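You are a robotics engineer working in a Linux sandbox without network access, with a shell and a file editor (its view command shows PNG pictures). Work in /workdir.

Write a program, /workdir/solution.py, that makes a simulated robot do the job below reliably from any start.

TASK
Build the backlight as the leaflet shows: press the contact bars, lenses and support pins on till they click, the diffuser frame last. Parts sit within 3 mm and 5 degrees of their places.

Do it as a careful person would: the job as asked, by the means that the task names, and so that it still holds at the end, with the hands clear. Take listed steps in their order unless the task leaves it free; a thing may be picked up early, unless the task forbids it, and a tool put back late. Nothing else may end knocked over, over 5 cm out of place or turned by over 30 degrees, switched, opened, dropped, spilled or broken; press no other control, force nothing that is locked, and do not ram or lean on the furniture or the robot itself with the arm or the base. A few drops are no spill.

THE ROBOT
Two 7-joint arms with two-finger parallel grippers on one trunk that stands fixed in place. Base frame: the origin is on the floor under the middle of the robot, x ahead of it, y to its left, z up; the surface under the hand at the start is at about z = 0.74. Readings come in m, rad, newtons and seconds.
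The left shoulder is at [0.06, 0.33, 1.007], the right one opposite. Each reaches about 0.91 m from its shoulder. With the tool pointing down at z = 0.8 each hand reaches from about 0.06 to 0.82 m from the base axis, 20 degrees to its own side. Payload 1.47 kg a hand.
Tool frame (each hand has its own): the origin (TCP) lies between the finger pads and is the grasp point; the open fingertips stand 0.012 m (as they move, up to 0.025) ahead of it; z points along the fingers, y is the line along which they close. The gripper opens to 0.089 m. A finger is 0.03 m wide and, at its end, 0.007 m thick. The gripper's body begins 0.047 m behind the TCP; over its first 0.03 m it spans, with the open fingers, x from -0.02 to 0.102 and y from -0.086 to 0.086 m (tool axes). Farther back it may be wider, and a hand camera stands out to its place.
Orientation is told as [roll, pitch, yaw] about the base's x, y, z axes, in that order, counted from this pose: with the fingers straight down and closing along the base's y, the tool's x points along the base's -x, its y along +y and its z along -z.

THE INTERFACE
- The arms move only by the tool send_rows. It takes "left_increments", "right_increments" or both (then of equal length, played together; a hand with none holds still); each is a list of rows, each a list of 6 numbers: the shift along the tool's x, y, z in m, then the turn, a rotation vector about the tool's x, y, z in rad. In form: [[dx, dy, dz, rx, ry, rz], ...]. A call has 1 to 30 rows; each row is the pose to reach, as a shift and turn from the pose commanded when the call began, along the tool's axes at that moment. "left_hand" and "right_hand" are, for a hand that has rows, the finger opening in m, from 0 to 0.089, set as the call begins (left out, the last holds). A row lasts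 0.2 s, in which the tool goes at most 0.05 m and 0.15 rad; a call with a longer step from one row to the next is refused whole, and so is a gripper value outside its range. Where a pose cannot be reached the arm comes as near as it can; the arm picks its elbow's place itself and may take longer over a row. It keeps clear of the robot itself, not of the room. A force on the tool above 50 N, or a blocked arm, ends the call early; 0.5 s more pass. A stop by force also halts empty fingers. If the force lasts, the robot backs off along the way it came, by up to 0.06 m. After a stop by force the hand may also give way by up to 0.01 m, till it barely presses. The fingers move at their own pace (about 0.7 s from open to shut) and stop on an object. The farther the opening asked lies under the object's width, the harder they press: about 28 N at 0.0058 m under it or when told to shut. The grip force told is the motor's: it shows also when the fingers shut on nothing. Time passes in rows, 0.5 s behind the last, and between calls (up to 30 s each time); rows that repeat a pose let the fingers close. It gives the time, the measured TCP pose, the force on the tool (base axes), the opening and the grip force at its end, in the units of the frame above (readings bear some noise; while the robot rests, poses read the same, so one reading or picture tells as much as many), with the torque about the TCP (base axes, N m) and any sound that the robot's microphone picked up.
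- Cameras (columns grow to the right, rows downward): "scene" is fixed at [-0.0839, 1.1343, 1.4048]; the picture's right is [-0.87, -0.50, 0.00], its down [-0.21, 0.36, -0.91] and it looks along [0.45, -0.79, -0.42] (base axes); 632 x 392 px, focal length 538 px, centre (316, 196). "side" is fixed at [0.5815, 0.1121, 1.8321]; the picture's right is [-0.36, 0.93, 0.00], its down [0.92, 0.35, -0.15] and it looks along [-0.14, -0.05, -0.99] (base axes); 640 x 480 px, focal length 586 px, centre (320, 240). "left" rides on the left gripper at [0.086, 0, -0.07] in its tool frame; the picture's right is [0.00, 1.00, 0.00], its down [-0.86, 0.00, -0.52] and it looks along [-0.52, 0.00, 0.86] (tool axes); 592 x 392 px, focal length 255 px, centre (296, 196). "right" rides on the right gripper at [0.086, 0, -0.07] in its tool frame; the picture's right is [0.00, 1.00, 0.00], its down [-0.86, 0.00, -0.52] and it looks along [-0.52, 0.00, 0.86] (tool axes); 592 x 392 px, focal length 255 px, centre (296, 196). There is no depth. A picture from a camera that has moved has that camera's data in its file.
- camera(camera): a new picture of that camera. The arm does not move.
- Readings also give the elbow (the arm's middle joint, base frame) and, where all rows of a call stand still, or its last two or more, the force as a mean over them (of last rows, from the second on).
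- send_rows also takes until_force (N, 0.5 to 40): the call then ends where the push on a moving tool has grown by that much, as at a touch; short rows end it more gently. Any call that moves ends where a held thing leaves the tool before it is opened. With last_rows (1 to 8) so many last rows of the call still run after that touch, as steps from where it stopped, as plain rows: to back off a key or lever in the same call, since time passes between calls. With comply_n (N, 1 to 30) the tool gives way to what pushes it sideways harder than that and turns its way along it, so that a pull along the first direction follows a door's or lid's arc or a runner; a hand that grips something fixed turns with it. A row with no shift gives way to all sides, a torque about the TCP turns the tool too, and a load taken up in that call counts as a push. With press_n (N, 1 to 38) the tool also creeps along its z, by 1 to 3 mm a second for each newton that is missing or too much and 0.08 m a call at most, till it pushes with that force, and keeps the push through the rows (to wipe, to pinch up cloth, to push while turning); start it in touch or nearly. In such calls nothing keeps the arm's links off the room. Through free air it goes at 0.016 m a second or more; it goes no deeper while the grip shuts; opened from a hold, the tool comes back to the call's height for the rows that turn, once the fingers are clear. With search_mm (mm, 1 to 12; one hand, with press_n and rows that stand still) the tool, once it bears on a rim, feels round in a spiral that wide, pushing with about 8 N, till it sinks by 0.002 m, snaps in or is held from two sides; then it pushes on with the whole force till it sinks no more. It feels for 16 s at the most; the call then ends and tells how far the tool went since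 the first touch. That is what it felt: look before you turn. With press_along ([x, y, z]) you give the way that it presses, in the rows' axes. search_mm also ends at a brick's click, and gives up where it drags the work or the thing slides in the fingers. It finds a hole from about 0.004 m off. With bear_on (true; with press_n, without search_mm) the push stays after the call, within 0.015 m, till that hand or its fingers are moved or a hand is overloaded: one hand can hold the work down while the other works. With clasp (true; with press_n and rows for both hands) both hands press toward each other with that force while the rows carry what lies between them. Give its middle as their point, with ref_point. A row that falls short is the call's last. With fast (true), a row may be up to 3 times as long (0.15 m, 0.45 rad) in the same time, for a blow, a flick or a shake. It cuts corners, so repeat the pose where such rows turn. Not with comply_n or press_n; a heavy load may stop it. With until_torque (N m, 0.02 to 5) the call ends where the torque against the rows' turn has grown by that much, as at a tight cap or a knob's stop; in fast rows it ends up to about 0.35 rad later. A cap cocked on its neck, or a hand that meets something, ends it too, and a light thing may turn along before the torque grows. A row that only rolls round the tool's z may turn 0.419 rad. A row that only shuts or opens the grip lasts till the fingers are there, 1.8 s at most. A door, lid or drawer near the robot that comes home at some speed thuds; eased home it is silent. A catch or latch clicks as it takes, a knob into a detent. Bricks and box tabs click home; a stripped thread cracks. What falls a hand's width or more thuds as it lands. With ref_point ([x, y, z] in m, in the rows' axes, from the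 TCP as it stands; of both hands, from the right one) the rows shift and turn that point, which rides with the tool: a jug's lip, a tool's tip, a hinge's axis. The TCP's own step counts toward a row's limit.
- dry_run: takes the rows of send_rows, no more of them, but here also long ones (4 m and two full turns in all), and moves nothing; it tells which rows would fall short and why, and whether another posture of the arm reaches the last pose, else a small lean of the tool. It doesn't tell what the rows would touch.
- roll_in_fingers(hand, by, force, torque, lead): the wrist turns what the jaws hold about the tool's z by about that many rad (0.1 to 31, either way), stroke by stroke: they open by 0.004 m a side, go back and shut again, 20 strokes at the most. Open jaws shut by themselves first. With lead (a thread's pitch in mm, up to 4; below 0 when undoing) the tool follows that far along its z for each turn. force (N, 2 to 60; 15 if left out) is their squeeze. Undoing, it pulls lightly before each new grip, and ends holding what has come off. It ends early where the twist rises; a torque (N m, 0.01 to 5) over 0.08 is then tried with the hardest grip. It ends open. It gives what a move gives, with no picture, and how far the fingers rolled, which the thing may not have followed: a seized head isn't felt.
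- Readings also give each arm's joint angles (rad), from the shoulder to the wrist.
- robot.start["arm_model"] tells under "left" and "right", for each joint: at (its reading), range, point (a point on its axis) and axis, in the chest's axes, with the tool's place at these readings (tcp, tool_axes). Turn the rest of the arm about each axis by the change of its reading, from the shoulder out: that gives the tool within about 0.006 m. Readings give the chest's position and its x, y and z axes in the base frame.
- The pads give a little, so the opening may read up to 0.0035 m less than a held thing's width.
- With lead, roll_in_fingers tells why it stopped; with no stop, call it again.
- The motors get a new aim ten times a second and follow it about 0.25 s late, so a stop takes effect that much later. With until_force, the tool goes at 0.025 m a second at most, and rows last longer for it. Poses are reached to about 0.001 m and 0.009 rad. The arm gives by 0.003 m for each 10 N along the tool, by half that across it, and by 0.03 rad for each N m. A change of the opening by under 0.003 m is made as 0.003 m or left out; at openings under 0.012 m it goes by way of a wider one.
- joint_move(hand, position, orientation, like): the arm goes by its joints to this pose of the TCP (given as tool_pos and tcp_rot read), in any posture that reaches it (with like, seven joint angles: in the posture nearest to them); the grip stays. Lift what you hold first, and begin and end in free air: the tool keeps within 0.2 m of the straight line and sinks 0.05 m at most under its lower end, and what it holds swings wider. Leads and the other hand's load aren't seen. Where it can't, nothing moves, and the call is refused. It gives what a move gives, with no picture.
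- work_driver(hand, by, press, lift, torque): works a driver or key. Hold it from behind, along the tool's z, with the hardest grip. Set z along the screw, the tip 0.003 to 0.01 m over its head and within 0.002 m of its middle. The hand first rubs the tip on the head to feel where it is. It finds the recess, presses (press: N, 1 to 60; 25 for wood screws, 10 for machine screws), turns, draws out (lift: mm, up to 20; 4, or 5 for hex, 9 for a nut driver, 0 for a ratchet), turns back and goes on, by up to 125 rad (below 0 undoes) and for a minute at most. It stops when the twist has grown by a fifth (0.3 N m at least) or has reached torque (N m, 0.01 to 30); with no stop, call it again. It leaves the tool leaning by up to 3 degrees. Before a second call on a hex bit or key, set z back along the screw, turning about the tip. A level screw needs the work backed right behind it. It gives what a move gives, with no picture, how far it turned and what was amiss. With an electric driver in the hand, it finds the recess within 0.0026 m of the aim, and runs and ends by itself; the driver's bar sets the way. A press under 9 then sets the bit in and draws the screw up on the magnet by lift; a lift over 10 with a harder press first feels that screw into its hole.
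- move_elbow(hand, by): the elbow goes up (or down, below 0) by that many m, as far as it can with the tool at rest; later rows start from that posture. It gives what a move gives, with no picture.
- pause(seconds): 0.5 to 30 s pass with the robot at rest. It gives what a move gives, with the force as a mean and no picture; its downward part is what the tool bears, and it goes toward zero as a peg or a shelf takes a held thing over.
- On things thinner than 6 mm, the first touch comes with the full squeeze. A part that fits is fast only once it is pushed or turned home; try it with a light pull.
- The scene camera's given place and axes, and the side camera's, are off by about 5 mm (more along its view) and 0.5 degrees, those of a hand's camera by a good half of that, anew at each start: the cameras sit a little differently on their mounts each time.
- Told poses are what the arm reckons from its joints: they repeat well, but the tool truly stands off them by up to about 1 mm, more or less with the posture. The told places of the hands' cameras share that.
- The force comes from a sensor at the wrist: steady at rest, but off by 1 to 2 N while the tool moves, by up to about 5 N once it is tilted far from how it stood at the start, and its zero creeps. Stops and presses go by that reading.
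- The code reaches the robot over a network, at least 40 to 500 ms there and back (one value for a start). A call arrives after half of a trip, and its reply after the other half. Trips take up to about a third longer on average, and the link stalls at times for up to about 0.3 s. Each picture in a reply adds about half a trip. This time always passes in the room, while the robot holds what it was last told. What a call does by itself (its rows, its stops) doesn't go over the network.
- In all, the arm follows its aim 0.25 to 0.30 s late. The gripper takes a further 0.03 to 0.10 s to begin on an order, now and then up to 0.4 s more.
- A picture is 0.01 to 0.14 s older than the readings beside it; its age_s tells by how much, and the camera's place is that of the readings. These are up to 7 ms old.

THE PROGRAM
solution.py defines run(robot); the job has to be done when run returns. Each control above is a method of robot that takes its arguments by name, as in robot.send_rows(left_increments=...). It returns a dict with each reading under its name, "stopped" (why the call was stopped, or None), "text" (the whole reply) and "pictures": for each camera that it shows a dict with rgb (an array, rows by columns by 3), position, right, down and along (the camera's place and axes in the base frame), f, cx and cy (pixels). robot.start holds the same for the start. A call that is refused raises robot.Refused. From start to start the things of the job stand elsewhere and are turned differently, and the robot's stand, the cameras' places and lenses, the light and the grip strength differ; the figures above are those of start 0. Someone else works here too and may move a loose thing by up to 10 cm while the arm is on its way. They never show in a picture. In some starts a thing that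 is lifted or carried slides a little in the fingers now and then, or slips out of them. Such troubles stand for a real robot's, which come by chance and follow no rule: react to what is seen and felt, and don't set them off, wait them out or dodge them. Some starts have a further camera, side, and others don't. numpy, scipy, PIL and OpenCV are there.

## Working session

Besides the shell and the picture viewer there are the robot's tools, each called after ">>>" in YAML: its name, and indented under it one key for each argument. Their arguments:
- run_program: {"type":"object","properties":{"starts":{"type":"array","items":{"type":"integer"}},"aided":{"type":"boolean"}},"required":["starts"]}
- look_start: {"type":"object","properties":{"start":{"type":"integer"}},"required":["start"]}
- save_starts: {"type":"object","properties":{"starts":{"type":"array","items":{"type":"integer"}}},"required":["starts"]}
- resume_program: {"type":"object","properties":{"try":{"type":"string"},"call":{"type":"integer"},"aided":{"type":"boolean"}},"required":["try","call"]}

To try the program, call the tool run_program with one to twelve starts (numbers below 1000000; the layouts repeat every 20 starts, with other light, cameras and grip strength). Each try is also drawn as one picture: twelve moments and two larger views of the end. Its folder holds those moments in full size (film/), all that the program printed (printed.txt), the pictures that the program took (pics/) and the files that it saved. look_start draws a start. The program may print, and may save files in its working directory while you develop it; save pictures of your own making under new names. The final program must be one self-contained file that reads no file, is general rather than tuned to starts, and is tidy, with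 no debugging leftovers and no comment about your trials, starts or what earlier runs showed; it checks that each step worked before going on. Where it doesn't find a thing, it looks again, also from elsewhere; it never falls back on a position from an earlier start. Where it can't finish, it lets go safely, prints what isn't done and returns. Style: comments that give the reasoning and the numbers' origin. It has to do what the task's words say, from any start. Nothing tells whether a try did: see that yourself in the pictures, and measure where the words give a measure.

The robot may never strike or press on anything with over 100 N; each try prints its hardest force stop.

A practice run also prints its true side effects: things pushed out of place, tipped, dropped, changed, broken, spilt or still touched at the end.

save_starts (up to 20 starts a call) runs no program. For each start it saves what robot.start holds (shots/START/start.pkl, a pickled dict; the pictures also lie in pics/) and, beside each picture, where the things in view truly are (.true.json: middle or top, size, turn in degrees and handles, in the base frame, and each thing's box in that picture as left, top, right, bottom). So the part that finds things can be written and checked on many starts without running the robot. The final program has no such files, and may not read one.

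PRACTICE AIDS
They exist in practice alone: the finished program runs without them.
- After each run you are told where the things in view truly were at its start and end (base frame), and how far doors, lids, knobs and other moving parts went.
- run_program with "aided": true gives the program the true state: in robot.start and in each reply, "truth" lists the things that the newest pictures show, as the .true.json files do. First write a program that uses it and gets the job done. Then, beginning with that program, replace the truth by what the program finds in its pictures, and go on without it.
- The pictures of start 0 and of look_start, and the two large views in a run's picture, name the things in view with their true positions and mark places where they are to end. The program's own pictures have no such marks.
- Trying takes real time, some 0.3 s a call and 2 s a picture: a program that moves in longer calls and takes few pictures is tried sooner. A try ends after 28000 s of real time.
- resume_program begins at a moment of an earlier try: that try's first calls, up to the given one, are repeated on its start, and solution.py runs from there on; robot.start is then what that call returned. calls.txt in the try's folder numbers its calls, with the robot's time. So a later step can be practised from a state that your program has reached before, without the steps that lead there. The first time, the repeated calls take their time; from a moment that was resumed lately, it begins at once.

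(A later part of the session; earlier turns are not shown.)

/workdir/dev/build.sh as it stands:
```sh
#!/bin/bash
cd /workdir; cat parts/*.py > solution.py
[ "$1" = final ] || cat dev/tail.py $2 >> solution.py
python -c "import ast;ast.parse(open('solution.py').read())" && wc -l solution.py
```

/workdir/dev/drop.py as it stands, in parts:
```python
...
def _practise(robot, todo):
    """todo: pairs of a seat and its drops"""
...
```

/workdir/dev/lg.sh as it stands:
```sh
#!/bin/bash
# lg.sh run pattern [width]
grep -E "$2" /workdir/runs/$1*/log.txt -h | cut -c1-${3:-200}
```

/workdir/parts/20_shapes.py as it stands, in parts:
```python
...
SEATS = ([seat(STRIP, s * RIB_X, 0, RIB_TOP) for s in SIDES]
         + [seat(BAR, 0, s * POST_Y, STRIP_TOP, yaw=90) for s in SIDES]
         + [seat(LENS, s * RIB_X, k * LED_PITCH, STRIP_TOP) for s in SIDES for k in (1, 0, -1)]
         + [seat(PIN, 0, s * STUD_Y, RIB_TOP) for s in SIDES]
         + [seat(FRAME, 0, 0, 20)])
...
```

>>> run_program:
  starts: [115,117,138,126]
  aided: true

```text
start 115: the program ran to its end; ended at 182 s after 81 calls; force stops 0; side effects: none; picture: runs/025_start115/film.png
truly, at the start (base frame, m): led strip middle [0.256, -0.045, 0.761], turned -90.0 degrees; led strip middle [0.304, -0.045, 0.761], turned -90.0 degrees; led lens middle [0.423, -0.245, 0.754], turned -90.0 degrees; led lens middle [0.423, -0.3, 0.754], turned -90.0 degrees; led lens middle [0.291, -0.345, 0.754], turned 10.0 degrees; led lens middle [0.558, -0.166, 0.744], turned 73.0 degrees; led lens middle [0.519, -0.384, 0.754], turned 91.0 degrees; led lens middle [0.478, -0.355, 0.754], turned -90.0 degrees; support pin middle [0.353, -0.26, 0.759], turned -90.0 degrees; contact bar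 middle [0.28, 0.275, 0.755], turned -90.0 degrees; support pin middle [0.517, -0.299, 0.757], turned 93.0 degrees; contact bar middle [0.28, 0.205, 0.755], turned -90.0 degrees; diffuser frame middle [0.433, 0.243, 0.761], turned -90.0 degrees; backlight pan middle [0.423, -0.045, 0.764], turned -90.0 degrees; backlight work board middle [0.378, -0.025, 0.766], turned -90.0 degrees; backlight leaflet middle [0.684, 0.052, 0.873], turned -89.0 degrees
truly, at the end (base frame, m): led strip middle [0.256, -0.045, 0.761], turned -90.0 degrees; led strip middle [0.304, -0.045, 0.761], turned -90.0 degrees; led lens middle [0.423, -0.245, 0.754], turned -90.0 degrees; led lens middle [0.423, -0.3, 0.754], turned -90.0 degrees; led lens middle [0.291, -0.345, 0.754], turned 10.0 degrees; led lens middle [0.558, -0.166, 0.744], turned 73.0 degrees; led lens middle [0.519, -0.384, 0.754], turned 91.0 degrees; led lens middle [0.478, -0.355, 0.754], turned -90.0 degrees; support pin middle [0.353, -0.26, 0.759], turned -90.0 degrees; contact bar middle [0.28, 0.275, 0.755], turned -90.0 degrees; support pin middle [0.518, -0.298, 0.757], turned 4.0 degrees; contact bar middle [0.28, 0.205, 0.755], turned -90.0 degrees; diffuser frame middle [0.424, -0.046, 0.781], turned -90.0 degrees
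[81 p16 182s] Not fitted: 2 x LED strip, 2 x contact bar, 6 x lens, 2 x support pin.

start 117: the program ran to its end; ended at 148 s after 72 calls; force stops 0; side effects: none; picture: runs/025_start117/film.png
truly, at the start (base frame, m): led strip middle [0.306, -0.095, 0.761], turned -90.0 degrees; led strip middle [0.354, -0.095, 0.761], turned -90.0 degrees; led lens middle [0.473, -0.295, 0.754], turned -90.0 degrees; led lens middle [0.473, -0.35, 0.754], turned -90.0 degrees; led lens middle [0.571, -0.481, 0.749], turned -157.0 degrees; led lens middle [0.574, -0.214, 0.754], turned 141.0 degrees; led lens middle [0.55, -0.341, 0.754], turned -115.0 degrees; led lens middle [0.528, -0.405, 0.754], turned -90.0 degrees; support pin middle [0.403, -0.31, 0.759], turned -90.0 degrees; contact bar middle [0.33, 0.225, 0.755], turned -90.0 degrees; support pin middle [0.325, -0.336, 0.757], turned -117.0 degrees; contact bar middle [0.33, 0.155, 0.755], turned -90.0 degrees; diffuser frame middle [0.483, 0.193, 0.761], turned -90.0 degrees; backlight work board middle [0.428, -0.075, 0.766], turned -90.0 degrees; backlight pan middle [0.473, -0.095, 0.764], turned -90.0 degrees
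truly, at the end (base frame, m): led strip middle [0.306, -0.095, 0.761], turned -90.0 degrees; led strip middle [0.354, -0.095, 0.761], turned -90.0 degrees; led lens middle [0.473, -0.295, 0.754], turned -90.0 degrees; led lens middle [0.473, -0.35, 0.754], turned -90.0 degrees; led lens middle [0.571, -0.481, 0.749], turned -157.0 degrees; led lens middle [0.574, -0.214, 0.754], turned 141.0 degrees; led lens middle [0.55, -0.341, 0.754], turned -115.0 degrees; led lens middle [0.528, -0.405, 0.754], turned -90.0 degrees; support pin middle [0.403, -0.31, 0.759], turned -90.0 degrees; contact bar middle [0.33, 0.225, 0.755], turned -90.0 degrees; support pin middle [0.326, -0.337, 0.757], turned -29.0 degrees; contact bar middle [0.33, 0.155, 0.755], turned -90.0 degrees; diffuser frame middle [0.474, -0.096, 0.781], turned -90.0 degrees; backlight pan middle [0.474, -0.096, 0.764], turned -90.0 degrees; backlight work board middle [0.428, -0.075, 0.766], turned -90.0 degrees
[72 p14 148s] Not fitted: 2 x LED strip, 2 x contact bar, 6 x lens, 2 x support pin.

start 138: the program ran to its end; ended at 160 s after 76 calls; force stops 0; side effects: none; picture: runs/025_start138/film.png
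truly, at the start (base frame, m): led strip middle [0.456, 0.055, 0.761], turned -90.0 degrees; led strip middle [0.504, 0.055, 0.761], turned -90.0 degrees; led lens middle [0.623, -0.145, 0.754], turned -90.0 degrees; led lens middle [0.623, -0.2, 0.754], turned -90.0 degrees; led lens middle [0.716, -0.251, 0.754], turned 92.0 degrees; led lens middle [0.452, -0.107, 0.754], turned -22.0 degrees; led lens middle [0.678, -0.255, 0.754], turned -90.0 degrees; support pin middle [0.553, -0.16, 0.759], turned -90.0 degrees; contact bar middle [0.48, 0.375, 0.755], turned -90.0 degrees; support pin middle [0.436, -0.193, 0.757], turned 133.0 degrees; contact bar middle [0.48, 0.305, 0.755], turned -90.0 degrees; diffuser frame middle [0.633, 0.343, 0.761], turned -90.0 degrees; backlight work board middle [0.578, 0.075, 0.766], turned -90.0 degrees; backlight pan middle [0.623, 0.055, 0.764], turned -90.0 degrees
truly, at the end (base frame, m): led strip middle [0.456, 0.055, 0.761], turned -90.0 degrees; led strip middle [0.504, 0.055, 0.761], turned -90.0 degrees; led lens middle [0.623, -0.145, 0.754], turned -90.0 degrees; led lens middle [0.623, -0.2, 0.754], turned -90.0 degrees; led lens middle [0.716, -0.251, 0.754], turned 92.0 degrees; led lens middle [0.452, -0.107, 0.754], turned -22.0 degrees; led lens middle [0.678, -0.255, 0.754], turned -90.0 degrees; support pin middle [0.553, -0.16, 0.759], turned -90.0 degrees; contact bar middle [0.48, 0.375, 0.755], turned -90.0 degrees; support pin middle [0.438, -0.191, 0.757], turned 31.0 degrees; contact bar middle [0.48, 0.305, 0.755], turned -90.0 degrees; diffuser frame middle [0.624, 0.054, 0.781], turned -90.0 degrees
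[76 p14 160s] Not fitted: 2 x LED strip, 2 x contact bar, 6 x lens, 2 x support pin.

start 126: the program ran to its end; ended at 179 s after 80 calls; force stops 0; side effects: none; picture: runs/025_start126/film.png
truly, at the start (base frame, m): led strip middle [0.456, -0.145, 0.761], turned -90.0 degrees; led strip middle [0.504, -0.145, 0.761], turned -90.0 degrees; led lens middle [0.623, -0.345, 0.754], turned -90.0 degrees; led lens middle [0.623, -0.4, 0.754], turned -90.0 degrees; led lens middle [0.751, -0.525, 0.744], turned -76.0 degrees; led lens middle [0.65, -0.308, 0.754], turned 144.0 degrees; led lens middle [0.752, -0.461, 0.744], turned -32.0 degrees; led lens middle [0.678, -0.455, 0.754], turned -90.0 degrees; support pin middle [0.553, -0.36, 0.759], turned -90.0 degrees; contact bar middle [0.48, 0.175, 0.755], turned -90.0 degrees; support pin middle [0.709, -0.44, 0.757], turned -161.0 degrees; contact bar middle [0.48, 0.105, 0.755], turned -90.0 degrees; diffuser frame middle [0.633, 0.143, 0.761], turned -90.0 degrees; backlight pan middle [0.623, -0.145, 0.764], turned -90.0 degrees; backlight work board middle [0.578, -0.125, 0.766], turned -90.0 degrees; backlight leaflet middle [0.869, -0.109, 0.873], turned -94.0 degrees
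truly, at the end (base frame, m): led strip middle [0.456, -0.145, 0.761], turned -90.0 degrees; led strip middle [0.504, -0.145, 0.761], turned -90.0 degrees; led lens middle [0.623, -0.345, 0.754], turned -90.0 degrees; led lens middle [0.623, -0.4, 0.754], turned -90.0 degrees; led lens middle [0.751, -0.525, 0.744], turned -76.0 degrees; led lens middle [0.752, -0.461, 0.744], turned -32.0 degrees; led lens middle [0.678, -0.455, 0.754], turned -90.0 degrees; support pin middle [0.553, -0.36, 0.759], turned -90.0 degrees; contact bar middle [0.48, 0.175, 0.755], turned -90.0 degrees; contact bar middle [0.48, 0.105, 0.755], turned -90.0 degrees; diffuser frame middle [0.624, -0.146, 0.781], turned -90.0 degrees
[80 p15 178s] Not fitted: 2 x LED strip, 2 x contact bar, 6 x lens, 2 x support pin.
```

```bash
cd /workdir; dev/lg.sh 025 "held s|sink|snap|Setback|GiveUp|Traceback|cpu" 150 | sed 's/, -\?12[0-9]\.[0-9], -\?12[0-9]\.[0-9]//; s/cpu.*//'
```

```text
[61 p16 140s]   held s0.88 [0.3, -70.5, 36.4, 0.0]  TRUE frame err[0.5, 0.0, -0.5] t0 y-90.0 pan [423.5, -44.0, 748.9, 0.0, 0.0, -0.2]
[63 p16 144s]   sink [-0. -0. -1.] False [-0.5, 0.1, -9.1]
[64 p16 147s]   sink [-0. -1. -0.] True [0.2, -7.8, -0.1]
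[66 p16 151s]   sink [ 1. -0.  0.] True [7.1, 0.2, -0.5]
[69 p16 156s]   sink [-0. -0. -1.] True [-0.3, 0.1, -1.5]
[76 p16 172s]     send_rows {'press_n': 25} heard: snap [423.3, -44.1, 804.3] [0.4, 0.1, 23.3]
[81 p16 182s] 
[52 p14 110s]   held s0.86 [1.4, -70.2, 38.6, 1.4]  TRUE frame err[-0.2, -2.2, 0.0] t0 y-90.0 pan [473.6, -95.1, 750.3, 0.0, 0.0, 0.0]
[54 p14 113s]   sink [-0. -0. -1.] False [1.3, -0.1, -10.4]
[55 p14 117s]   sink [ 0. -1. -0.] True [-0.7, -9.0, 0.7]
[57 p14 120s]   sink [1. 0. 0.] True [6.8, 0.3, -0.1]
[60 p14 126s]   sink [-0. -0. -1.] True [-0.2, 0.2, -4.3]
[67 p14 140s]     send_rows {'press_n': 25} heard: snap [473.6, -95.3, 805.3] [-1.6, 2.0, 24.6]
[72 p14 148s] 
[54 p15 127s]   held s0.96 [0.4, -70.4, 36.2, -0.0]  TRUE frame err[0.9, 1.1, 0.6] t0 y-90.0 pan [623.8, -143.2, 749.4, 0.0, 0.0, 0.1]
[60 p15 135s]   sink [-0. -0. -1.] False [-0.5, 0.0, -9.8]
[61 p15 138s]   sink [ 0. -1. -0.] True [0.6, -6.7, -0.1]
[63 p15 142s]   sink [1. 0. 0.] True [7.2, 0.1, 0.4]
[66 p15 148s]   sink [-0. -0. -1.] True [-0.3, -0.4, -1.0]
[75 p15 170s]     send_rows {'press_n': 25} heard: snap [623.6, -143.4, 804.6] [-2.1, -0.9, 24.6]
[80 p15 178s] 
[52 p14 117s]   held s0.96 [-0.1, -70.4, 36.5, 0.0]  TRUE frame err[-0.4, 1.4, -0.7] t0 y-90.0 pan [623.1, 56.9, 748.8, 0.0, 0.0, -0.0]
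[58 p14 124s]   sink [-0. -0. -1.] False [0.2, 0.0, -10.9]
[59 p14 127s]   sink [-0. -1. -0.] True [-0.2, -7.1, 0.0]
[61 p14 132s]   sink [ 1. -0.  0.] True [8.7, 0.0, -0.8]
[64 p14 136s]   sink [-0. -0. -1.] True [0.0, -0.1, -0.5]
[71 p14 151s]     send_rows {'press_n': 25} heard: snap [622.4, 56.7, 804.2] [-1.8, 0.5, 23.7]
[76 p14 160s] 
```

```bash
cd /workdir; cat > dev/d5.py <<'E'
def _run(robot):
    _practise(robot, [(s, [None]) for s in SEATS[:4]])
E
dev/build.sh dev "dev/drop.py dev/d5.py"
```

```text
2559 solution.py
```

>>> run_program:
  starts: [143,144,147,150,153,156]
  aided: true

```text
start 143: the program ran to its end; ended at 1103 s after 527 calls; force stops 0; side effects: none; picture: runs/026_start143/film.png
truly, at the start (base frame, m): led strip middle [0.306, -0.095, 0.761], turned -90.0 degrees; led strip middle [0.354, -0.095, 0.761], turned -90.0 degrees; led lens middle [0.473, -0.295, 0.754], turned -90.0 degrees; led lens middle [0.473, -0.35, 0.754], turned -90.0 degrees; led lens middle [0.563, -0.351, 0.754], turned 89.0 degrees; led lens middle [0.317, -0.316, 0.754], turned 131.0 degrees; led lens middle [0.563, -0.469, 0.754], turned -27.0 degrees; led lens middle [0.528, -0.405, 0.754], turned -90.0 degrees; support pin middle [0.403, -0.31, 0.759], turned -90.0 degrees; contact bar middle [0.33, 0.225, 0.755], turned -90.0 degrees; support pin middle [0.434, -0.338, 0.757], turned 39.0 degrees; contact bar middle [0.33, 0.155, 0.755], turned -90.0 degrees; diffuser frame middle [0.483, 0.193, 0.761], turned -90.0 degrees; backlight work board middle [0.428, -0.075, 0.766], turned -90.0 degrees; backlight pan middle [0.473, -0.095, 0.764], turned -90.0 degrees; backlight leaflet middle [0.737, -0.059, 0.873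], turned -84.0 degrees
truly, at the end (base frame, m): led strip middle [0.439, -0.093, 0.762], turned -90.0 degrees; led strip middle [0.505, -0.093, 0.762], turned -90.0 degrees; led lens middle [0.473, -0.295, 0.754], turned -90.0 degrees; led lens middle [0.473, -0.35, 0.754], turned -90.0 degrees; led lens middle [0.563, -0.351, 0.754], turned 89.0 degrees; led lens middle [0.317, -0.316, 0.754], turned 131.0 degrees; led lens middle [0.563, -0.469, 0.754], turned -27.0 degrees; led lens middle [0.528, -0.405, 0.754], turned -90.0 degrees; support pin middle [0.403, -0.31, 0.759], turned -90.0 degrees; contact bar middle [0.472, -0.011, 0.767], turned -90.0 degrees; support pin middle [0.435, -0.341, 0.757], turned -64.0 degrees; contact bar middle [0.314, -0.12, 0.755], turned -81.0 degrees; diffuser frame middle [0.483, 0.193, 0.761], turned -90.0 degrees; backlight pan middle [0.472, -0.094, 0.764], turned -90.0 degrees; backlight work board middle [0.428, -0.075, 0.766], turned -90.0 degrees
[524 p94 1098s] GiveUp rounds
[527 p94 1103s] Not fitted: 1 x contact bar, 6 x lens, 2 x support pin, 1 x diffuser frame.

start 144: the program ran to its end; ended at 598 s after 229 calls; force stops 0; side effects: none; picture: runs/026_start144/film.png
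truly, at the start (base frame, m): led strip middle [0.306, -0.045, 0.761], turned -90.0 degrees; led strip middle [0.354, -0.045, 0.761], turned -90.0 degrees; led lens middle [0.473, -0.245, 0.754], turned -90.0 degrees; led lens middle [0.473, -0.3, 0.754], turned -90.0 degrees; led lens middle [0.569, -0.413, 0.754], turned -175.0 degrees; led lens middle [0.479, -0.193, 0.754], turned -107.0 degrees; led lens middle [0.561, -0.304, 0.754], turned -84.0 degrees; led lens middle [0.528, -0.355, 0.754], turned -90.0 degrees; support pin middle [0.403, -0.26, 0.759], turned -90.0 degrees; contact bar middle [0.33, 0.275, 0.755], turned -90.0 degrees; support pin middle [0.28, -0.282, 0.757], turned -176.0 degrees; contact bar middle [0.33, 0.205, 0.755], turned -90.0 degrees; diffuser frame middle [0.483, 0.243, 0.761], turned -90.0 degrees; backlight work board middle [0.428, -0.025, 0.766], turned -90.0 degrees; backlight pan middle [0.473, -0.045, 0.764], turned -90.0 degrees; backlight leaflet middle [0.741, 0.048, 0.873], turned -81.0 degrees
truly, at the end (base frame, m): led strip middle [0.506, -0.044, 0.762], turned -90.0 degrees; led strip middle [0.384, 0.025, 0.752], turned -89.0 degrees; led lens middle [0.473, -0.245, 0.754], turned -90.0 degrees; led lens middle [0.473, -0.3, 0.754], turned -90.0 degrees; led lens middle [0.569, -0.413, 0.754], turned -175.0 degrees; led lens middle [0.479, -0.193, 0.754], turned -107.0 degrees; led lens middle [0.561, -0.304, 0.754], turned -84.0 degrees; led lens middle [0.528, -0.355, 0.754], turned -90.0 degrees; support pin middle [0.403, -0.26, 0.759], turned -90.0 degrees; contact bar middle [0.33, 0.275, 0.755], turned -90.0 degrees; support pin middle [0.28, -0.281, 0.757], turned 94.0 degrees; contact bar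 middle [0.33, 0.205, 0.755], turned -90.0 degrees; diffuser frame middle [0.483, 0.243, 0.761], turned -90.0 degrees
[226 p54 574s] GiveUp no LED strip is to be found
[229 p54 598s] Not fitted: 1 x LED strip, 2 x contact bar, 6 x lens, 2 x support pin, 1 x diffuser frame.

start 147: the program ran to its end; ended at 505 s after 268 calls; force stops 0; side effects: none; picture: runs/026_start147/film.png
truly, at the start (base frame, m): led strip middle [0.456, 0.005, 0.761], turned -90.0 degrees; led strip middle [0.504, 0.005, 0.761], turned -90.0 degrees; led lens middle [0.623, -0.195, 0.754], turned -90.0 degrees; led lens middle [0.623, -0.25, 0.754], turned -90.0 degrees; led lens middle [0.714, -0.293, 0.754], turned -102.0 degrees; led lens middle [0.458, -0.22, 0.754], turned 94.0 degrees; led lens middle [0.462, -0.257, 0.754], turned 27.0 degrees; led lens middle [0.678, -0.305, 0.754], turned -90.0 degrees; support pin middle [0.553, -0.21, 0.759], turned -90.0 degrees; contact bar middle [0.48, 0.325, 0.755], turned -90.0 degrees; support pin middle [0.503, -0.28, 0.757], turned -63.0 degrees; contact bar middle [0.481, 0.224, 0.755], turned -91.0 degrees; diffuser frame middle [0.633, 0.293, 0.761], turned -90.0 degrees; backlight work board middle [0.578, 0.025, 0.766], turned -90.0 degrees; backlight pan middle [0.623, 0.005, 0.764], turned -90.0 degrees; backlight leaflet middle [0.871, 0.08, 0.873], turned -95.0 degrees
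truly, at the end (base frame, m): led strip middle [0.589, 0.006, 0.762], turned -90.0 degrees; led strip middle [0.655, 0.006, 0.762], turned -90.0 degrees; led lens middle [0.623, -0.195, 0.754], turned -90.0 degrees; led lens middle [0.623, -0.25, 0.754], turned -90.0 degrees; led lens middle [0.714, -0.293, 0.754], turned -101.0 degrees; led lens middle [0.458, -0.22, 0.754], turned 95.0 degrees; led lens middle [0.462, -0.257, 0.754], turned 27.0 degrees; led lens middle [0.678, -0.305, 0.754], turned -90.0 degrees; support pin middle [0.553, -0.21, 0.759], turned -90.0 degrees; contact bar middle [0.622, 0.089, 0.767], turned -90.0 degrees; support pin middle [0.504, -0.28, 0.757], turned 26.0 degrees; contact bar middle [0.622, -0.077, 0.767], turned -90.0 degrees; diffuser frame middle [0.633, 0.293, 0.761], turned -90.0 degrees
[268 p51 504s] Not fitted: 6 x lens, 2 x support pin, 1 x diffuser frame.

start 150: the program ran to its end; ended at 670 s after 321 calls; force stops 0; side effects: none; picture: runs/026_start150/film.png
truly, at the start (base frame, m): led strip middle [0.306, -0.095, 0.761], turned -90.0 degrees; led strip middle [0.354, -0.095, 0.761], turned -90.0 degrees; led lens middle [0.473, -0.295, 0.754], turned -90.0 degrees; led lens middle [0.473, -0.35, 0.754], turned -90.0 degrees; led lens middle [0.341, -0.389, 0.754], turned -138.0 degrees; led lens middle [0.437, -0.289, 0.754], turned -34.0 degrees; led lens middle [0.564, -0.375, 0.754], turned 180.0 degrees; led lens middle [0.528, -0.405, 0.754], turned -90.0 degrees; support pin middle [0.403, -0.31, 0.759], turned -90.0 degrees; contact bar middle [0.33, 0.225, 0.755], turned -90.0 degrees; support pin middle [0.403, -0.38, 0.759], turned -90.0 degrees; contact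 bar middle [0.33, 0.155, 0.755], turned -90.0 degrees; diffuser frame middle [0.483, 0.193, 0.761], turned -90.0 degrees; backlight pan middle [0.473, -0.095, 0.764], turned -90.0 degrees; backlight work board middle [0.428, -0.075, 0.766], turned -90.0 degrees; backlight leaflet middle [0.739, -0.012, 0.873], turned -81.0 degrees
truly, at the end (base frame, m): led strip middle [0.439, -0.094, 0.762], turned -90.0 degrees; led strip middle [0.505, -0.094, 0.762], turned -90.0 degrees; led lens middle [0.473, -0.295, 0.754], turned -90.0 degrees; led lens middle [0.473, -0.35, 0.754], turned -90.0 degrees; led lens middle [0.341, -0.389, 0.754], turned -138.0 degrees; led lens middle [0.437, -0.289, 0.754], turned -34.0 degrees; led lens middle [0.564, -0.375, 0.754], turned 180.0 degrees; led lens middle [0.528, -0.405, 0.754], turned -90.0 degrees; support pin middle [0.403, -0.31, 0.759], turned -90.0 degrees; contact bar middle [0.472, -0.177, 0.767], turned -90.0 degrees; support pin middle [0.403, -0.38, 0.759], turned -90.0 degrees; contact bar middle [0.472, -0.011, 0.767], turned -90.0 degrees; diffuser frame middle [0.483, 0.193, 0.761], turned -90.0 degrees; backlight pan middle [0.472, -0.094, 0.764], turned -90.0 degrees; backlight work board middle [0.428, -0.075, 0.766], turned -90.0 degrees
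[321 p65 670s] Not fitted: 6 x lens, 2 x support pin, 1 x diffuser frame.

start 153: the program ran to its end; ended at 739 s after 359 calls; force stops 0; side effects: none; picture: runs/026_start153/film.png
truly, at the start (base frame, m): led strip middle [0.356, -0.145, 0.761], turned -90.0 degrees; led strip middle [0.404, -0.145, 0.761], turned -90.0 degrees; led lens middle [0.523, -0.345, 0.754], turned -90.0 degrees; led lens middle [0.523, -0.4, 0.754], turned -90.0 degrees; led lens middle [0.356, -0.448, 0.754], turned -56.0 degrees; led lens middle [0.365, -0.353, 0.754], turned 10.0 degrees; led lens middle [0.611, -0.396, 0.754], turned 134.0 degrees; led lens middle [0.578, -0.455, 0.754], turned -90.0 degrees; support pin middle [0.453, -0.36, 0.759], turned -90.0 degrees; contact bar middle [0.38, 0.175, 0.755], turned -90.0 degrees; support pin middle [0.4, -0.439, 0.757], turned 103.0 degrees; contact bar middle [0.38, 0.105, 0.755], turned -90.0 degrees; diffuser frame middle [0.533, 0.143, 0.761], turned -90.0 degrees; backlight pan middle [0.523, -0.145, 0.764], turned -90.0 degrees; backlight work board middle [0.478, -0.125, 0.766], turned -90.0 degrees; backlight leaflet middle [0.788, -0.096, 0.873], turned -91.0 degrees
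truly, at the end (base frame, m): led strip middle [0.489, -0.145, 0.762], turned -90.0 degrees; led strip middle [0.555, -0.145, 0.762], turned -90.0 degrees; led lens middle [0.523, -0.345, 0.754], turned -90.0 degrees; led lens middle [0.523, -0.4, 0.754], turned -90.0 degrees; led lens middle [0.356, -0.448, 0.754], turned -56.0 degrees; led lens middle [0.365, -0.353, 0.754], turned 10.0 degrees; led lens middle [0.611, -0.396, 0.754], turned 134.0 degrees; led lens middle [0.578, -0.455, 0.754], turned -90.0 degrees; support pin middle [0.453, -0.36, 0.759], turned -90.0 degrees; contact bar middle [0.522, -0.229, 0.767], turned -90.0 degrees; support pin middle [0.401, -0.439, 0.757], turned 14.0 degrees; contact bar middle [0.522, -0.063, 0.767], turned -90.0 degrees; diffuser frame middle [0.533, 0.143, 0.761], turned -90.0 degrees; backlight pan middle [0.522, -0.146, 0.764], turned -90.0 degrees; backlight work board middle [0.478, -0.125, 0.766], turned -90.0 degrees
[359 p67 739s] Not fitted: 6 x lens, 2 x support pin, 1 x diffuser frame.

start 156: the program ran to its end; ended at 652 s after 287 calls; force stops 0; side effects: none; picture: runs/026_start156/film.png
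truly, at the start (base frame, m): led strip middle [0.306, -0.095, 0.761], turned -90.0 degrees; led strip middle [0.354, -0.095, 0.761], turned -90.0 degrees; led lens middle [0.473, -0.295, 0.754], turned -90.0 degrees; led lens middle [0.473, -0.35, 0.754], turned -90.0 degrees; led lens middle [0.351, -0.393, 0.754], turned -53.0 degrees; led lens middle [0.584, -0.222, 0.754], turned 46.0 degrees; led lens middle [0.56, -0.37, 0.754], turned 148.0 degrees; led lens middle [0.528, -0.405, 0.754], turned -90.0 degrees; support pin middle [0.403, -0.31, 0.759], turned -90.0 degrees; contact bar middle [0.33, 0.225, 0.755], turned -90.0 degrees; support pin middle [0.317, -0.376, 0.757], turned 57.0 degrees; contact bar middle [0.33, 0.155, 0.755], turned -90.0 degrees; diffuser frame middle [0.483, 0.193, 0.761], turned -90.0 degrees; backlight pan middle [0.473, -0.095, 0.764], turned -90.0 degrees; backlight work board middle [0.428, -0.075, 0.766], turned -90.0 degrees; backlight leaflet middle [0.73, -0.031, 0.873], turned -93.0 degrees
truly, at the end (base frame, m): led strip middle [0.439, -0.095, 0.762], turned -90.0 degrees; led strip middle [0.505, -0.095, 0.762], turned -90.0 degrees; led lens middle [0.473, -0.295, 0.754], turned -90.0 degrees; led lens middle [0.473, -0.35, 0.754], turned -90.0 degrees; led lens middle [0.351, -0.393, 0.754], turned -53.0 degrees; led lens middle [0.584, -0.222, 0.754], turned 46.0 degrees; led lens middle [0.56, -0.37, 0.754], turned 148.0 degrees; led lens middle [0.528, -0.405, 0.754], turned -90.0 degrees; support pin middle [0.403, -0.31, 0.759], turned -90.0 degrees; contact bar middle [0.472, -0.011, 0.767], turned -90.0 degrees; support pin middle [0.319, -0.378, 0.757], turned -46.0 degrees; contact bar middle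 [0.472, -0.177, 0.767], turned -90.0 degrees; diffuser frame middle [0.483, 0.193, 0.761], turned -90.0 degrees; backlight pan middle [0.472, -0.094, 0.764], turned -90.0 degrees; backlight work board middle [0.428, -0.075, 0.766], turned -90.0 degrees
[287 p52 652s] Not fitted: 6 x lens, 2 x support pin, 1 x diffuser frame.
```

```bash
cd /workdir; for d in runs/026*; do echo $d; grep -E "DROP|SEATED|GiveUp|Traceback|Setback|drag |confirm (strip|bar).*TRUE" $d/log.txt | grep -v "on purpose" | sed 's/confirm [a-z]* \[[^]]*\] t[0-9]* h[-0-9.]* -> /c /; s/SEATED \([a-z]*\).*/SEATED \1/; s/DROP \([a-z]*\).*rel/DROP \1/; s/^\[[0-9]* \(p[0-9]*\) [0-9]*s\]/\1/; s/\.[0-9]\([],]\)/\1/g' | cut -c1-100 | awk '{k=$2 $3 $4; if (k!=last) print; last=k}' | head -24; done
```

```text
runs/026_start143
p11 c strip [354, -94, 760] t0 h0.1 s0.73  TRUE strip err[0, 0, 0] t0 y-90.0
p12 DROP strip [17, -70, 50]
p15 c strip [491, -163, 771] t10 h0.1 s0.66  TRUE strip err[0, 0, 0] t10 y-90.0
p17 c strip [490, -163, 770] t11 h0.1 s0.68  TRUE strip err[-0, 0, -0] t10 y-90.0
p20 SEATED strip
p22 c strip [306, -94, 760] t0 h0.1 s0.65  TRUE strip err[0, 0, 0] t0 y-90.0
p23 DROP strip [-167, -58, 50]
p26 c strip [306, -152, 759] t7 h0.4 s0.73  TRUE strip err[0, 1, 0] t5 y-89.0
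p31 SEATED strip
p33 c bar [329, 155, 755] t0 h-90.1 s0.65  TRUE bar err[-0, 0, 0] t0 y-90.0
p34 DROP bar [-131, 237, 46]
p37 c bar [329, 225, 755] t0 h-89.9 s0.74  TRUE bar err[-0, 0, 0] t0 y-90.0
p39 c bar [330, 225, 755] t0 h-90.0 s0.74  TRUE bar err[-0, 0, 0] t0 y-90.0
p41 SEATED bar
p43 c bar [340, 156, 757] t90 h90.3 s0.70  TRUE bar err[-0, 0, -0] t90 y6.0
p46 c bar [314, -228, 755] t180 h-89.6 s0.68  TRUE bar err[0, -0, 0] t180 y-90.0
p49 c None  TRUE bar err[0, -3, 19] t180 y-83.0
p72 c bar [348, -119, 755] t180 h97.0 s0.62  TRUE bar err[-0, 0, 0] t180 y-83.0
p75 c bar [313, 30, 755] t180 h90.9 s0.67  TRUE bar err[0, 0, 0] t180 y-89.0
p78 c bar [314, -67, 755] t180 h90.2 s0.73  TRUE bar err[0, 0, 0] t180 y-90.0
p81 c bar [311, -211, 755] t180 h-44.4 s0.62  TRUE bar err[0, 0, 0] t180 y135.0
p84 c bar [314, -119, 756] t180 h-82.9 s0.68  TRUE bar err[0, 0, 1] t180 y97.0
p93 c bar [312, -211, 756] t180 h134.7 s0.65  TRUE bar err[0, 0, 1] t180 y-45.0
p94 GiveUp rounds
runs/026_start144
p11 c strip [354, -44, 760] t0 h0.1 s0.59  TRUE strip err[0, 0, 0] t0 y-90.0
p12 DROP strip [-72, 70, 51]
p16 c None  TRUE strip err[-0, 0, 0] t180 y-89.0
p18 c strip [306, -44, 760] t7 h-0.0 s0.70  TRUE strip err[0, 0, 0] t0 y-90.0
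p21 SEATED strip
p41 c None  TRUE strip err[0, -0, 0] t180 y-89.0
p54 GiveUp no LED strip is to be found
runs/026_start147
p11 c strip [503, 4, 759] t0 h0.1 s0.68  TRUE strip err[-0, -0, -0] t0 y-90.0
p12 DROP strip [-120, 7, 50]
p15 c strip [503, 11, 760] t0 h0.6 s0.74  TRUE strip err[-0, -0, 0] t0 y-89.0
p20 SEATED strip
p22 c strip [455, 4, 760] t0 h-0.1 s0.72  TRUE strip err[-0, -0, 0] t0 y-90.0
p23 DROP strip [-34, -11, 51]
p26 c strip [589, 43, 770] t1 h0.2 s0.56  TRUE strip err[0, 48, 0] t0 y-90.0
p31 SEATED strip
p33 c bar [481, 223, 755] t0 h-90.8 s0.79  TRUE bar err[0, -0, 0] t0 y-91.0
p34 DROP bar [-99, 177, 47]
p37 c bar [480, 324, 756] t0 h-90.0 s0.72  TRUE bar err[0, -0, 1] t0 y-90.0
p41 SEATED bar
p43 c bar [524, 183, 767] t16 h-89.7 s0.67  TRUE bar err[0, 0, -0] t16 y-90.0
p44 DROP bar [-132, 59, 57]
p47 c bar [491, 11, 756] t0 h-91.2 s0.77  TRUE bar err[0, -0, 1] t0 y-91.0
p51 SEATED bar
runs/026_start150
p11 c strip [354, -96, 761] t0 h-0.1 s0.67  TRUE strip err[-0, -1, 1] t0 y-90.0
p12 DROP strip [-33, -70, 51]
p15 c strip [439, -165, 773] t7 h-0.5 s0.90  TRUE strip err[-0, 0, 0] t7 y-90.0
p20 SEATED strip
p22 c strip [305, -95, 760] t0 h0.1 s0.86  TRUE strip err[-0, 0, 0] t0 y-90.0
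p23 DROP strip [-167, -45, 50]
p26 c strip [306, -140, 758] t6 h-0.1 s0.93  TRUE strip err[0, -0, 0] t4 y-90.0
p31 SEATED strip
p33 c bar [330, 155, 754] t0 h-90.0 s0.79  TRUE bar err[0, -0, -0] t0 y-90.0
p34 DROP bar [-79, 175, 50]
p38 c None  TRUE bar err[-7, -6, -14] t21 y-90.0
p40 c bar [392, 80, 772] t21 h90.4 s0.66  TRUE bar err[0, -0, 1] t21 y-90.0
p44 SEATED bar
p46 c bar [330, 224, 756] t0 h-90.2 s0.75  TRUE bar err[0, -0, 1] t0 y-90.0
p47 Setback the contact bar is no longer where it was
p50 c bar [348, 299, 756] t0 h82.0 s0.74  TRUE bar err[0, -0, 1] t0 y-98.0
p51 DROP bar [-77, -55, 49]
p56 c None  TRUE bar err[-60, 22, 16] t0 y-90.0
p61 c bar [382, -150, 775] t26 h89.6 s0.76  TRUE bar err[-0, 0, 0] t26 y-90.0
p65 SEATED bar
runs/026_start153
p11 c strip [356, -145, 760] t0 h0.3 s0.92  TRUE strip err[0, -0, -0] t0 y-90.0
p12 DROP strip [33, 49, 51]
p16 c strip [404, -143, 760] t0 h0.3 s0.70  TRUE strip err[0, 1, 0] t0 y-90.0
p19 Setback something lies on the LED strip's seat
p21 c strip [404, -96, 763] t5 h0.5 s0.63  TRUE strip err[1, -1, 4] t5 y-90.0
p24 Setback the LED strip has slid too far up between the fingers
p26 c strip [404, -144, 761] t5 h1.5 s0.69  TRUE strip err[0, 1, -0] t1 y-89.0
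p29 SEATED strip
p38 c strip [402, -93, 759] t6 h-1.1 s0.72  TRUE strip err[-0, 1, 0] t5 y-91.0
p39 DROP strip [-106, 70, 50]
p42 c strip [416, -73, 760] t3 h0.5 s0.77  TRUE strip err[0, 1, 0] t0 y-90.0
p47 SEATED strip
p49 c bar [379, 106, 756] t0 h-89.9 s0.77  TRUE bar err[-0, 1, 1] t0 y-90.0
p50 DROP bar [-84, 181, 47]
p53 c bar [437, 38, 771] t20 h-90.3 s0.62  TRUE bar err[-0, 1, 1] t19 y-90.0
p57 SEATED bar
p59 c bar [379, 176, 756] t0 h-89.7 s0.71  TRUE bar err[-0, 1, 1] t0 y-90.0
p60 DROP bar [-132, -24, 47]
p63 c bar [391, -168, 756] t0 h-89.1 s0.75  TRUE bar err[0, 0, 1] t0 y-89.0
p67 SEATED bar
runs/026_start156
p11 c strip [354, -94, 760] t0 h0.1 s0.75  TRUE strip err[0, 0, 0] t0 y-90.0
p12 DROP strip [-48, -70, 50]
p16 c strip [425, -163, 770] t11 h0.5 s0.83  TRUE strip err[-0, 0, -0] t10 y-89.0
p21 SEATED strip
p23 c strip [305, -95, 759] t0 h-0.1 s0.77  TRUE strip err[-0, 0, -0] t0 y-90.0
p24 DROP strip [-117, 70, 50]
p27 c strip [354, -25, 759] t0 h0.8 s0.79  TRUE strip err[-0, 0, -0] t0 y-89.0
p32 SEATED strip
p34 c bar [329, 155, 756] t0 h-89.9 s0.73  TRUE bar err[-0, 0, 1] t0 y-90.0
p35 DROP bar [-131, 237, 47]
p38 c bar [329, 225, 755] t0 h-89.9 s0.75  TRUE bar err[-0, 0, 0] t0 y-90.0
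p42 SEATED bar
p44 c bar [340, 142, 755] t0 h-90.0 s0.74  TRUE bar err[-0, 0, 0] t0 y-90.0
p45 DROP bar [-132, 1, 46]
p48 c bar [340, -93, 755] t0 h-88.6 s0.76  TRUE bar err[0, 0, 0] t0 y-89.0
p52 SEATED bar
```

```bash
cd /workdir; awk -F'[][ ]' '$2>=190' runs/026_start143/log.txt | grep -E "plan|picked|touch|lower from|confirm bar.*-> bar" | sed 's/send_rows *//; s/confirm bar \[[^]]*\]/c/' | cut -c1-150 | sed -n 3,22p; grep -A12 "DROP strip \[5" runs/026_start147/log.txt | tail -12 | grep -E "confirm|plan|refit|held|picked" | cut -c1-170
```

```text
[199 p41 414s]   lower from [473.6, -11.1, 776.5]
[200 p41 418s]     touch [473.9, -11.3, 790.1] [-0.1, -0.2, 1.1]
[213 p43 437s] c t90 h90.3 -> bar [340.6, 156.6, 757.7] t90 h90.3 s0.70  TRUE bar err[-0.4, 0.6, -0.3] t90 y6.0
[217 p43 446s]   plan left roll [0, 0] open20 grip [341.0, 157.0, 784.0] yaw-180 lean0 release [314.0, -195.0, 783.0] yaw0 lean0
[223 p44 456s]   picked [-0.4, 5.5, 26.5, 69.3, 69.3, -69.3] w 0.0112
[227 p44 465s]   lower from [314.1, -210.1, 772.7]
[239 p46 487s] c t43 h90.2 -> bar [314.1, -228.1, 755.9] t180 h-89.6 s0.68  TRUE bar err[0.1, -0.1, 0.9] t180 y-90.0
[242 p46 494s]   plan right roll [0, -6] open25 grip [317.0, -228.0, 782.0] yaw-180 lean-6 release [352.0, -147.0, 787.0] yaw-180 lean-3
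[247 p47 502s]   picked [-0.5, 0.0, 20.6, 4.7, 4.7, 89.9] w 0.016
[251 p47 508s]   lower from [349.1, -128.7, 788.8]
[343 p72 720s] c t180 h97.5 -> bar [348.9, -119.3, 755.9] t180 h97.0 s0.62  TRUE bar err[-0.1, 0.7, 0.9] t180 y-83.0
[347 p72 734s]   plan right roll [0, 0] open25 grip [349.0, -119.0, 780.0] yaw-173 lean0 release [314.0, 4.0, 786.0] yaw-180 lean-0
[356 p73 746s]   picked [0.1, 0.0, 18.2, -0.0, -0.0, -90.0] w 0.016
[362 p73 754s]   lower from [313.5, 20.2, 789.3]
[372 p75 772s] c t117 h90.2 -> bar [313.3, 30.2, 755.9] t180 h90.9 s0.67  TRUE bar err[0.3, 0.2, 0.9] t180 y-89.0
[377 p75 790s]   plan left roll [0, 0] open25 grip [313.0, 30.0, 780.0] yaw-179 lean0 release [314.0, -43.0, 786.0] yaw-180 lean-0
[382 p76 798s]   picked [-0.3, -0.0, 18.4, -0.0, -0.0, -90.0] w 0.016
[384 p76 803s]   lower from [313.7, -59.0, 789.4]
[394 p78 822s] c t117 h90.0 -> bar [314.4, -67.6, 755.9] t180 h90.2 s0.73  TRUE bar err[0.4, 0.4, 0.9] t180 y-90.0
[399 p78 840s]   plan right roll [0, 0] open25 grip [314.0, -68.0, 780.0] yaw-180 lean0 release [330.0, -229.0, 786.0] yaw45 lean-0
[114 p26 223s] confirm strip [589.2, 43.9, 771.3] t4 h0.7 -> strip [589.4, 43.0, 770.4] t1 h0.2 s0.56  TRUE strip err[0.5, 48.0, 0.4] t0 y-90.0
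[120 p28 242s] confirm strip [589.4, 43.0, 770.4] t1 h0.2 -> strip [589.3, -4.8, 769.9] t2 h0.0 s0.77  TRUE strip err[0.4, 0.2, -0.1] t0 y-90.0
[123 p28 259s]   plan left seat [0, 0] open27 grip [590.0, -5.0, 789.0] yaw-270 lean-0 release [590.0, 6.0, 780.0] yaw90 lean0
[124 p29 259s]   refit True strip [589.4, -4.9, 770.2] t2 h0.1  TRUE strip err[0.4, 0.1, 0.2] t0 y-90.0
[132 p29 269s]   picked [0.6, -0.0, 19.9, 127.3, -127.3, 0.0] w 0.0179
[134 p30 271s]   held s0.76 [0.5, -0.0, 19.5, -127.2, 127.2, 0.1]  TRUE strip err[-0.4, -0.5, 0.4] t3 y-90.0 pan [622.8, 5.3, 750.1, 0.0, 0.0, -0.1]
```

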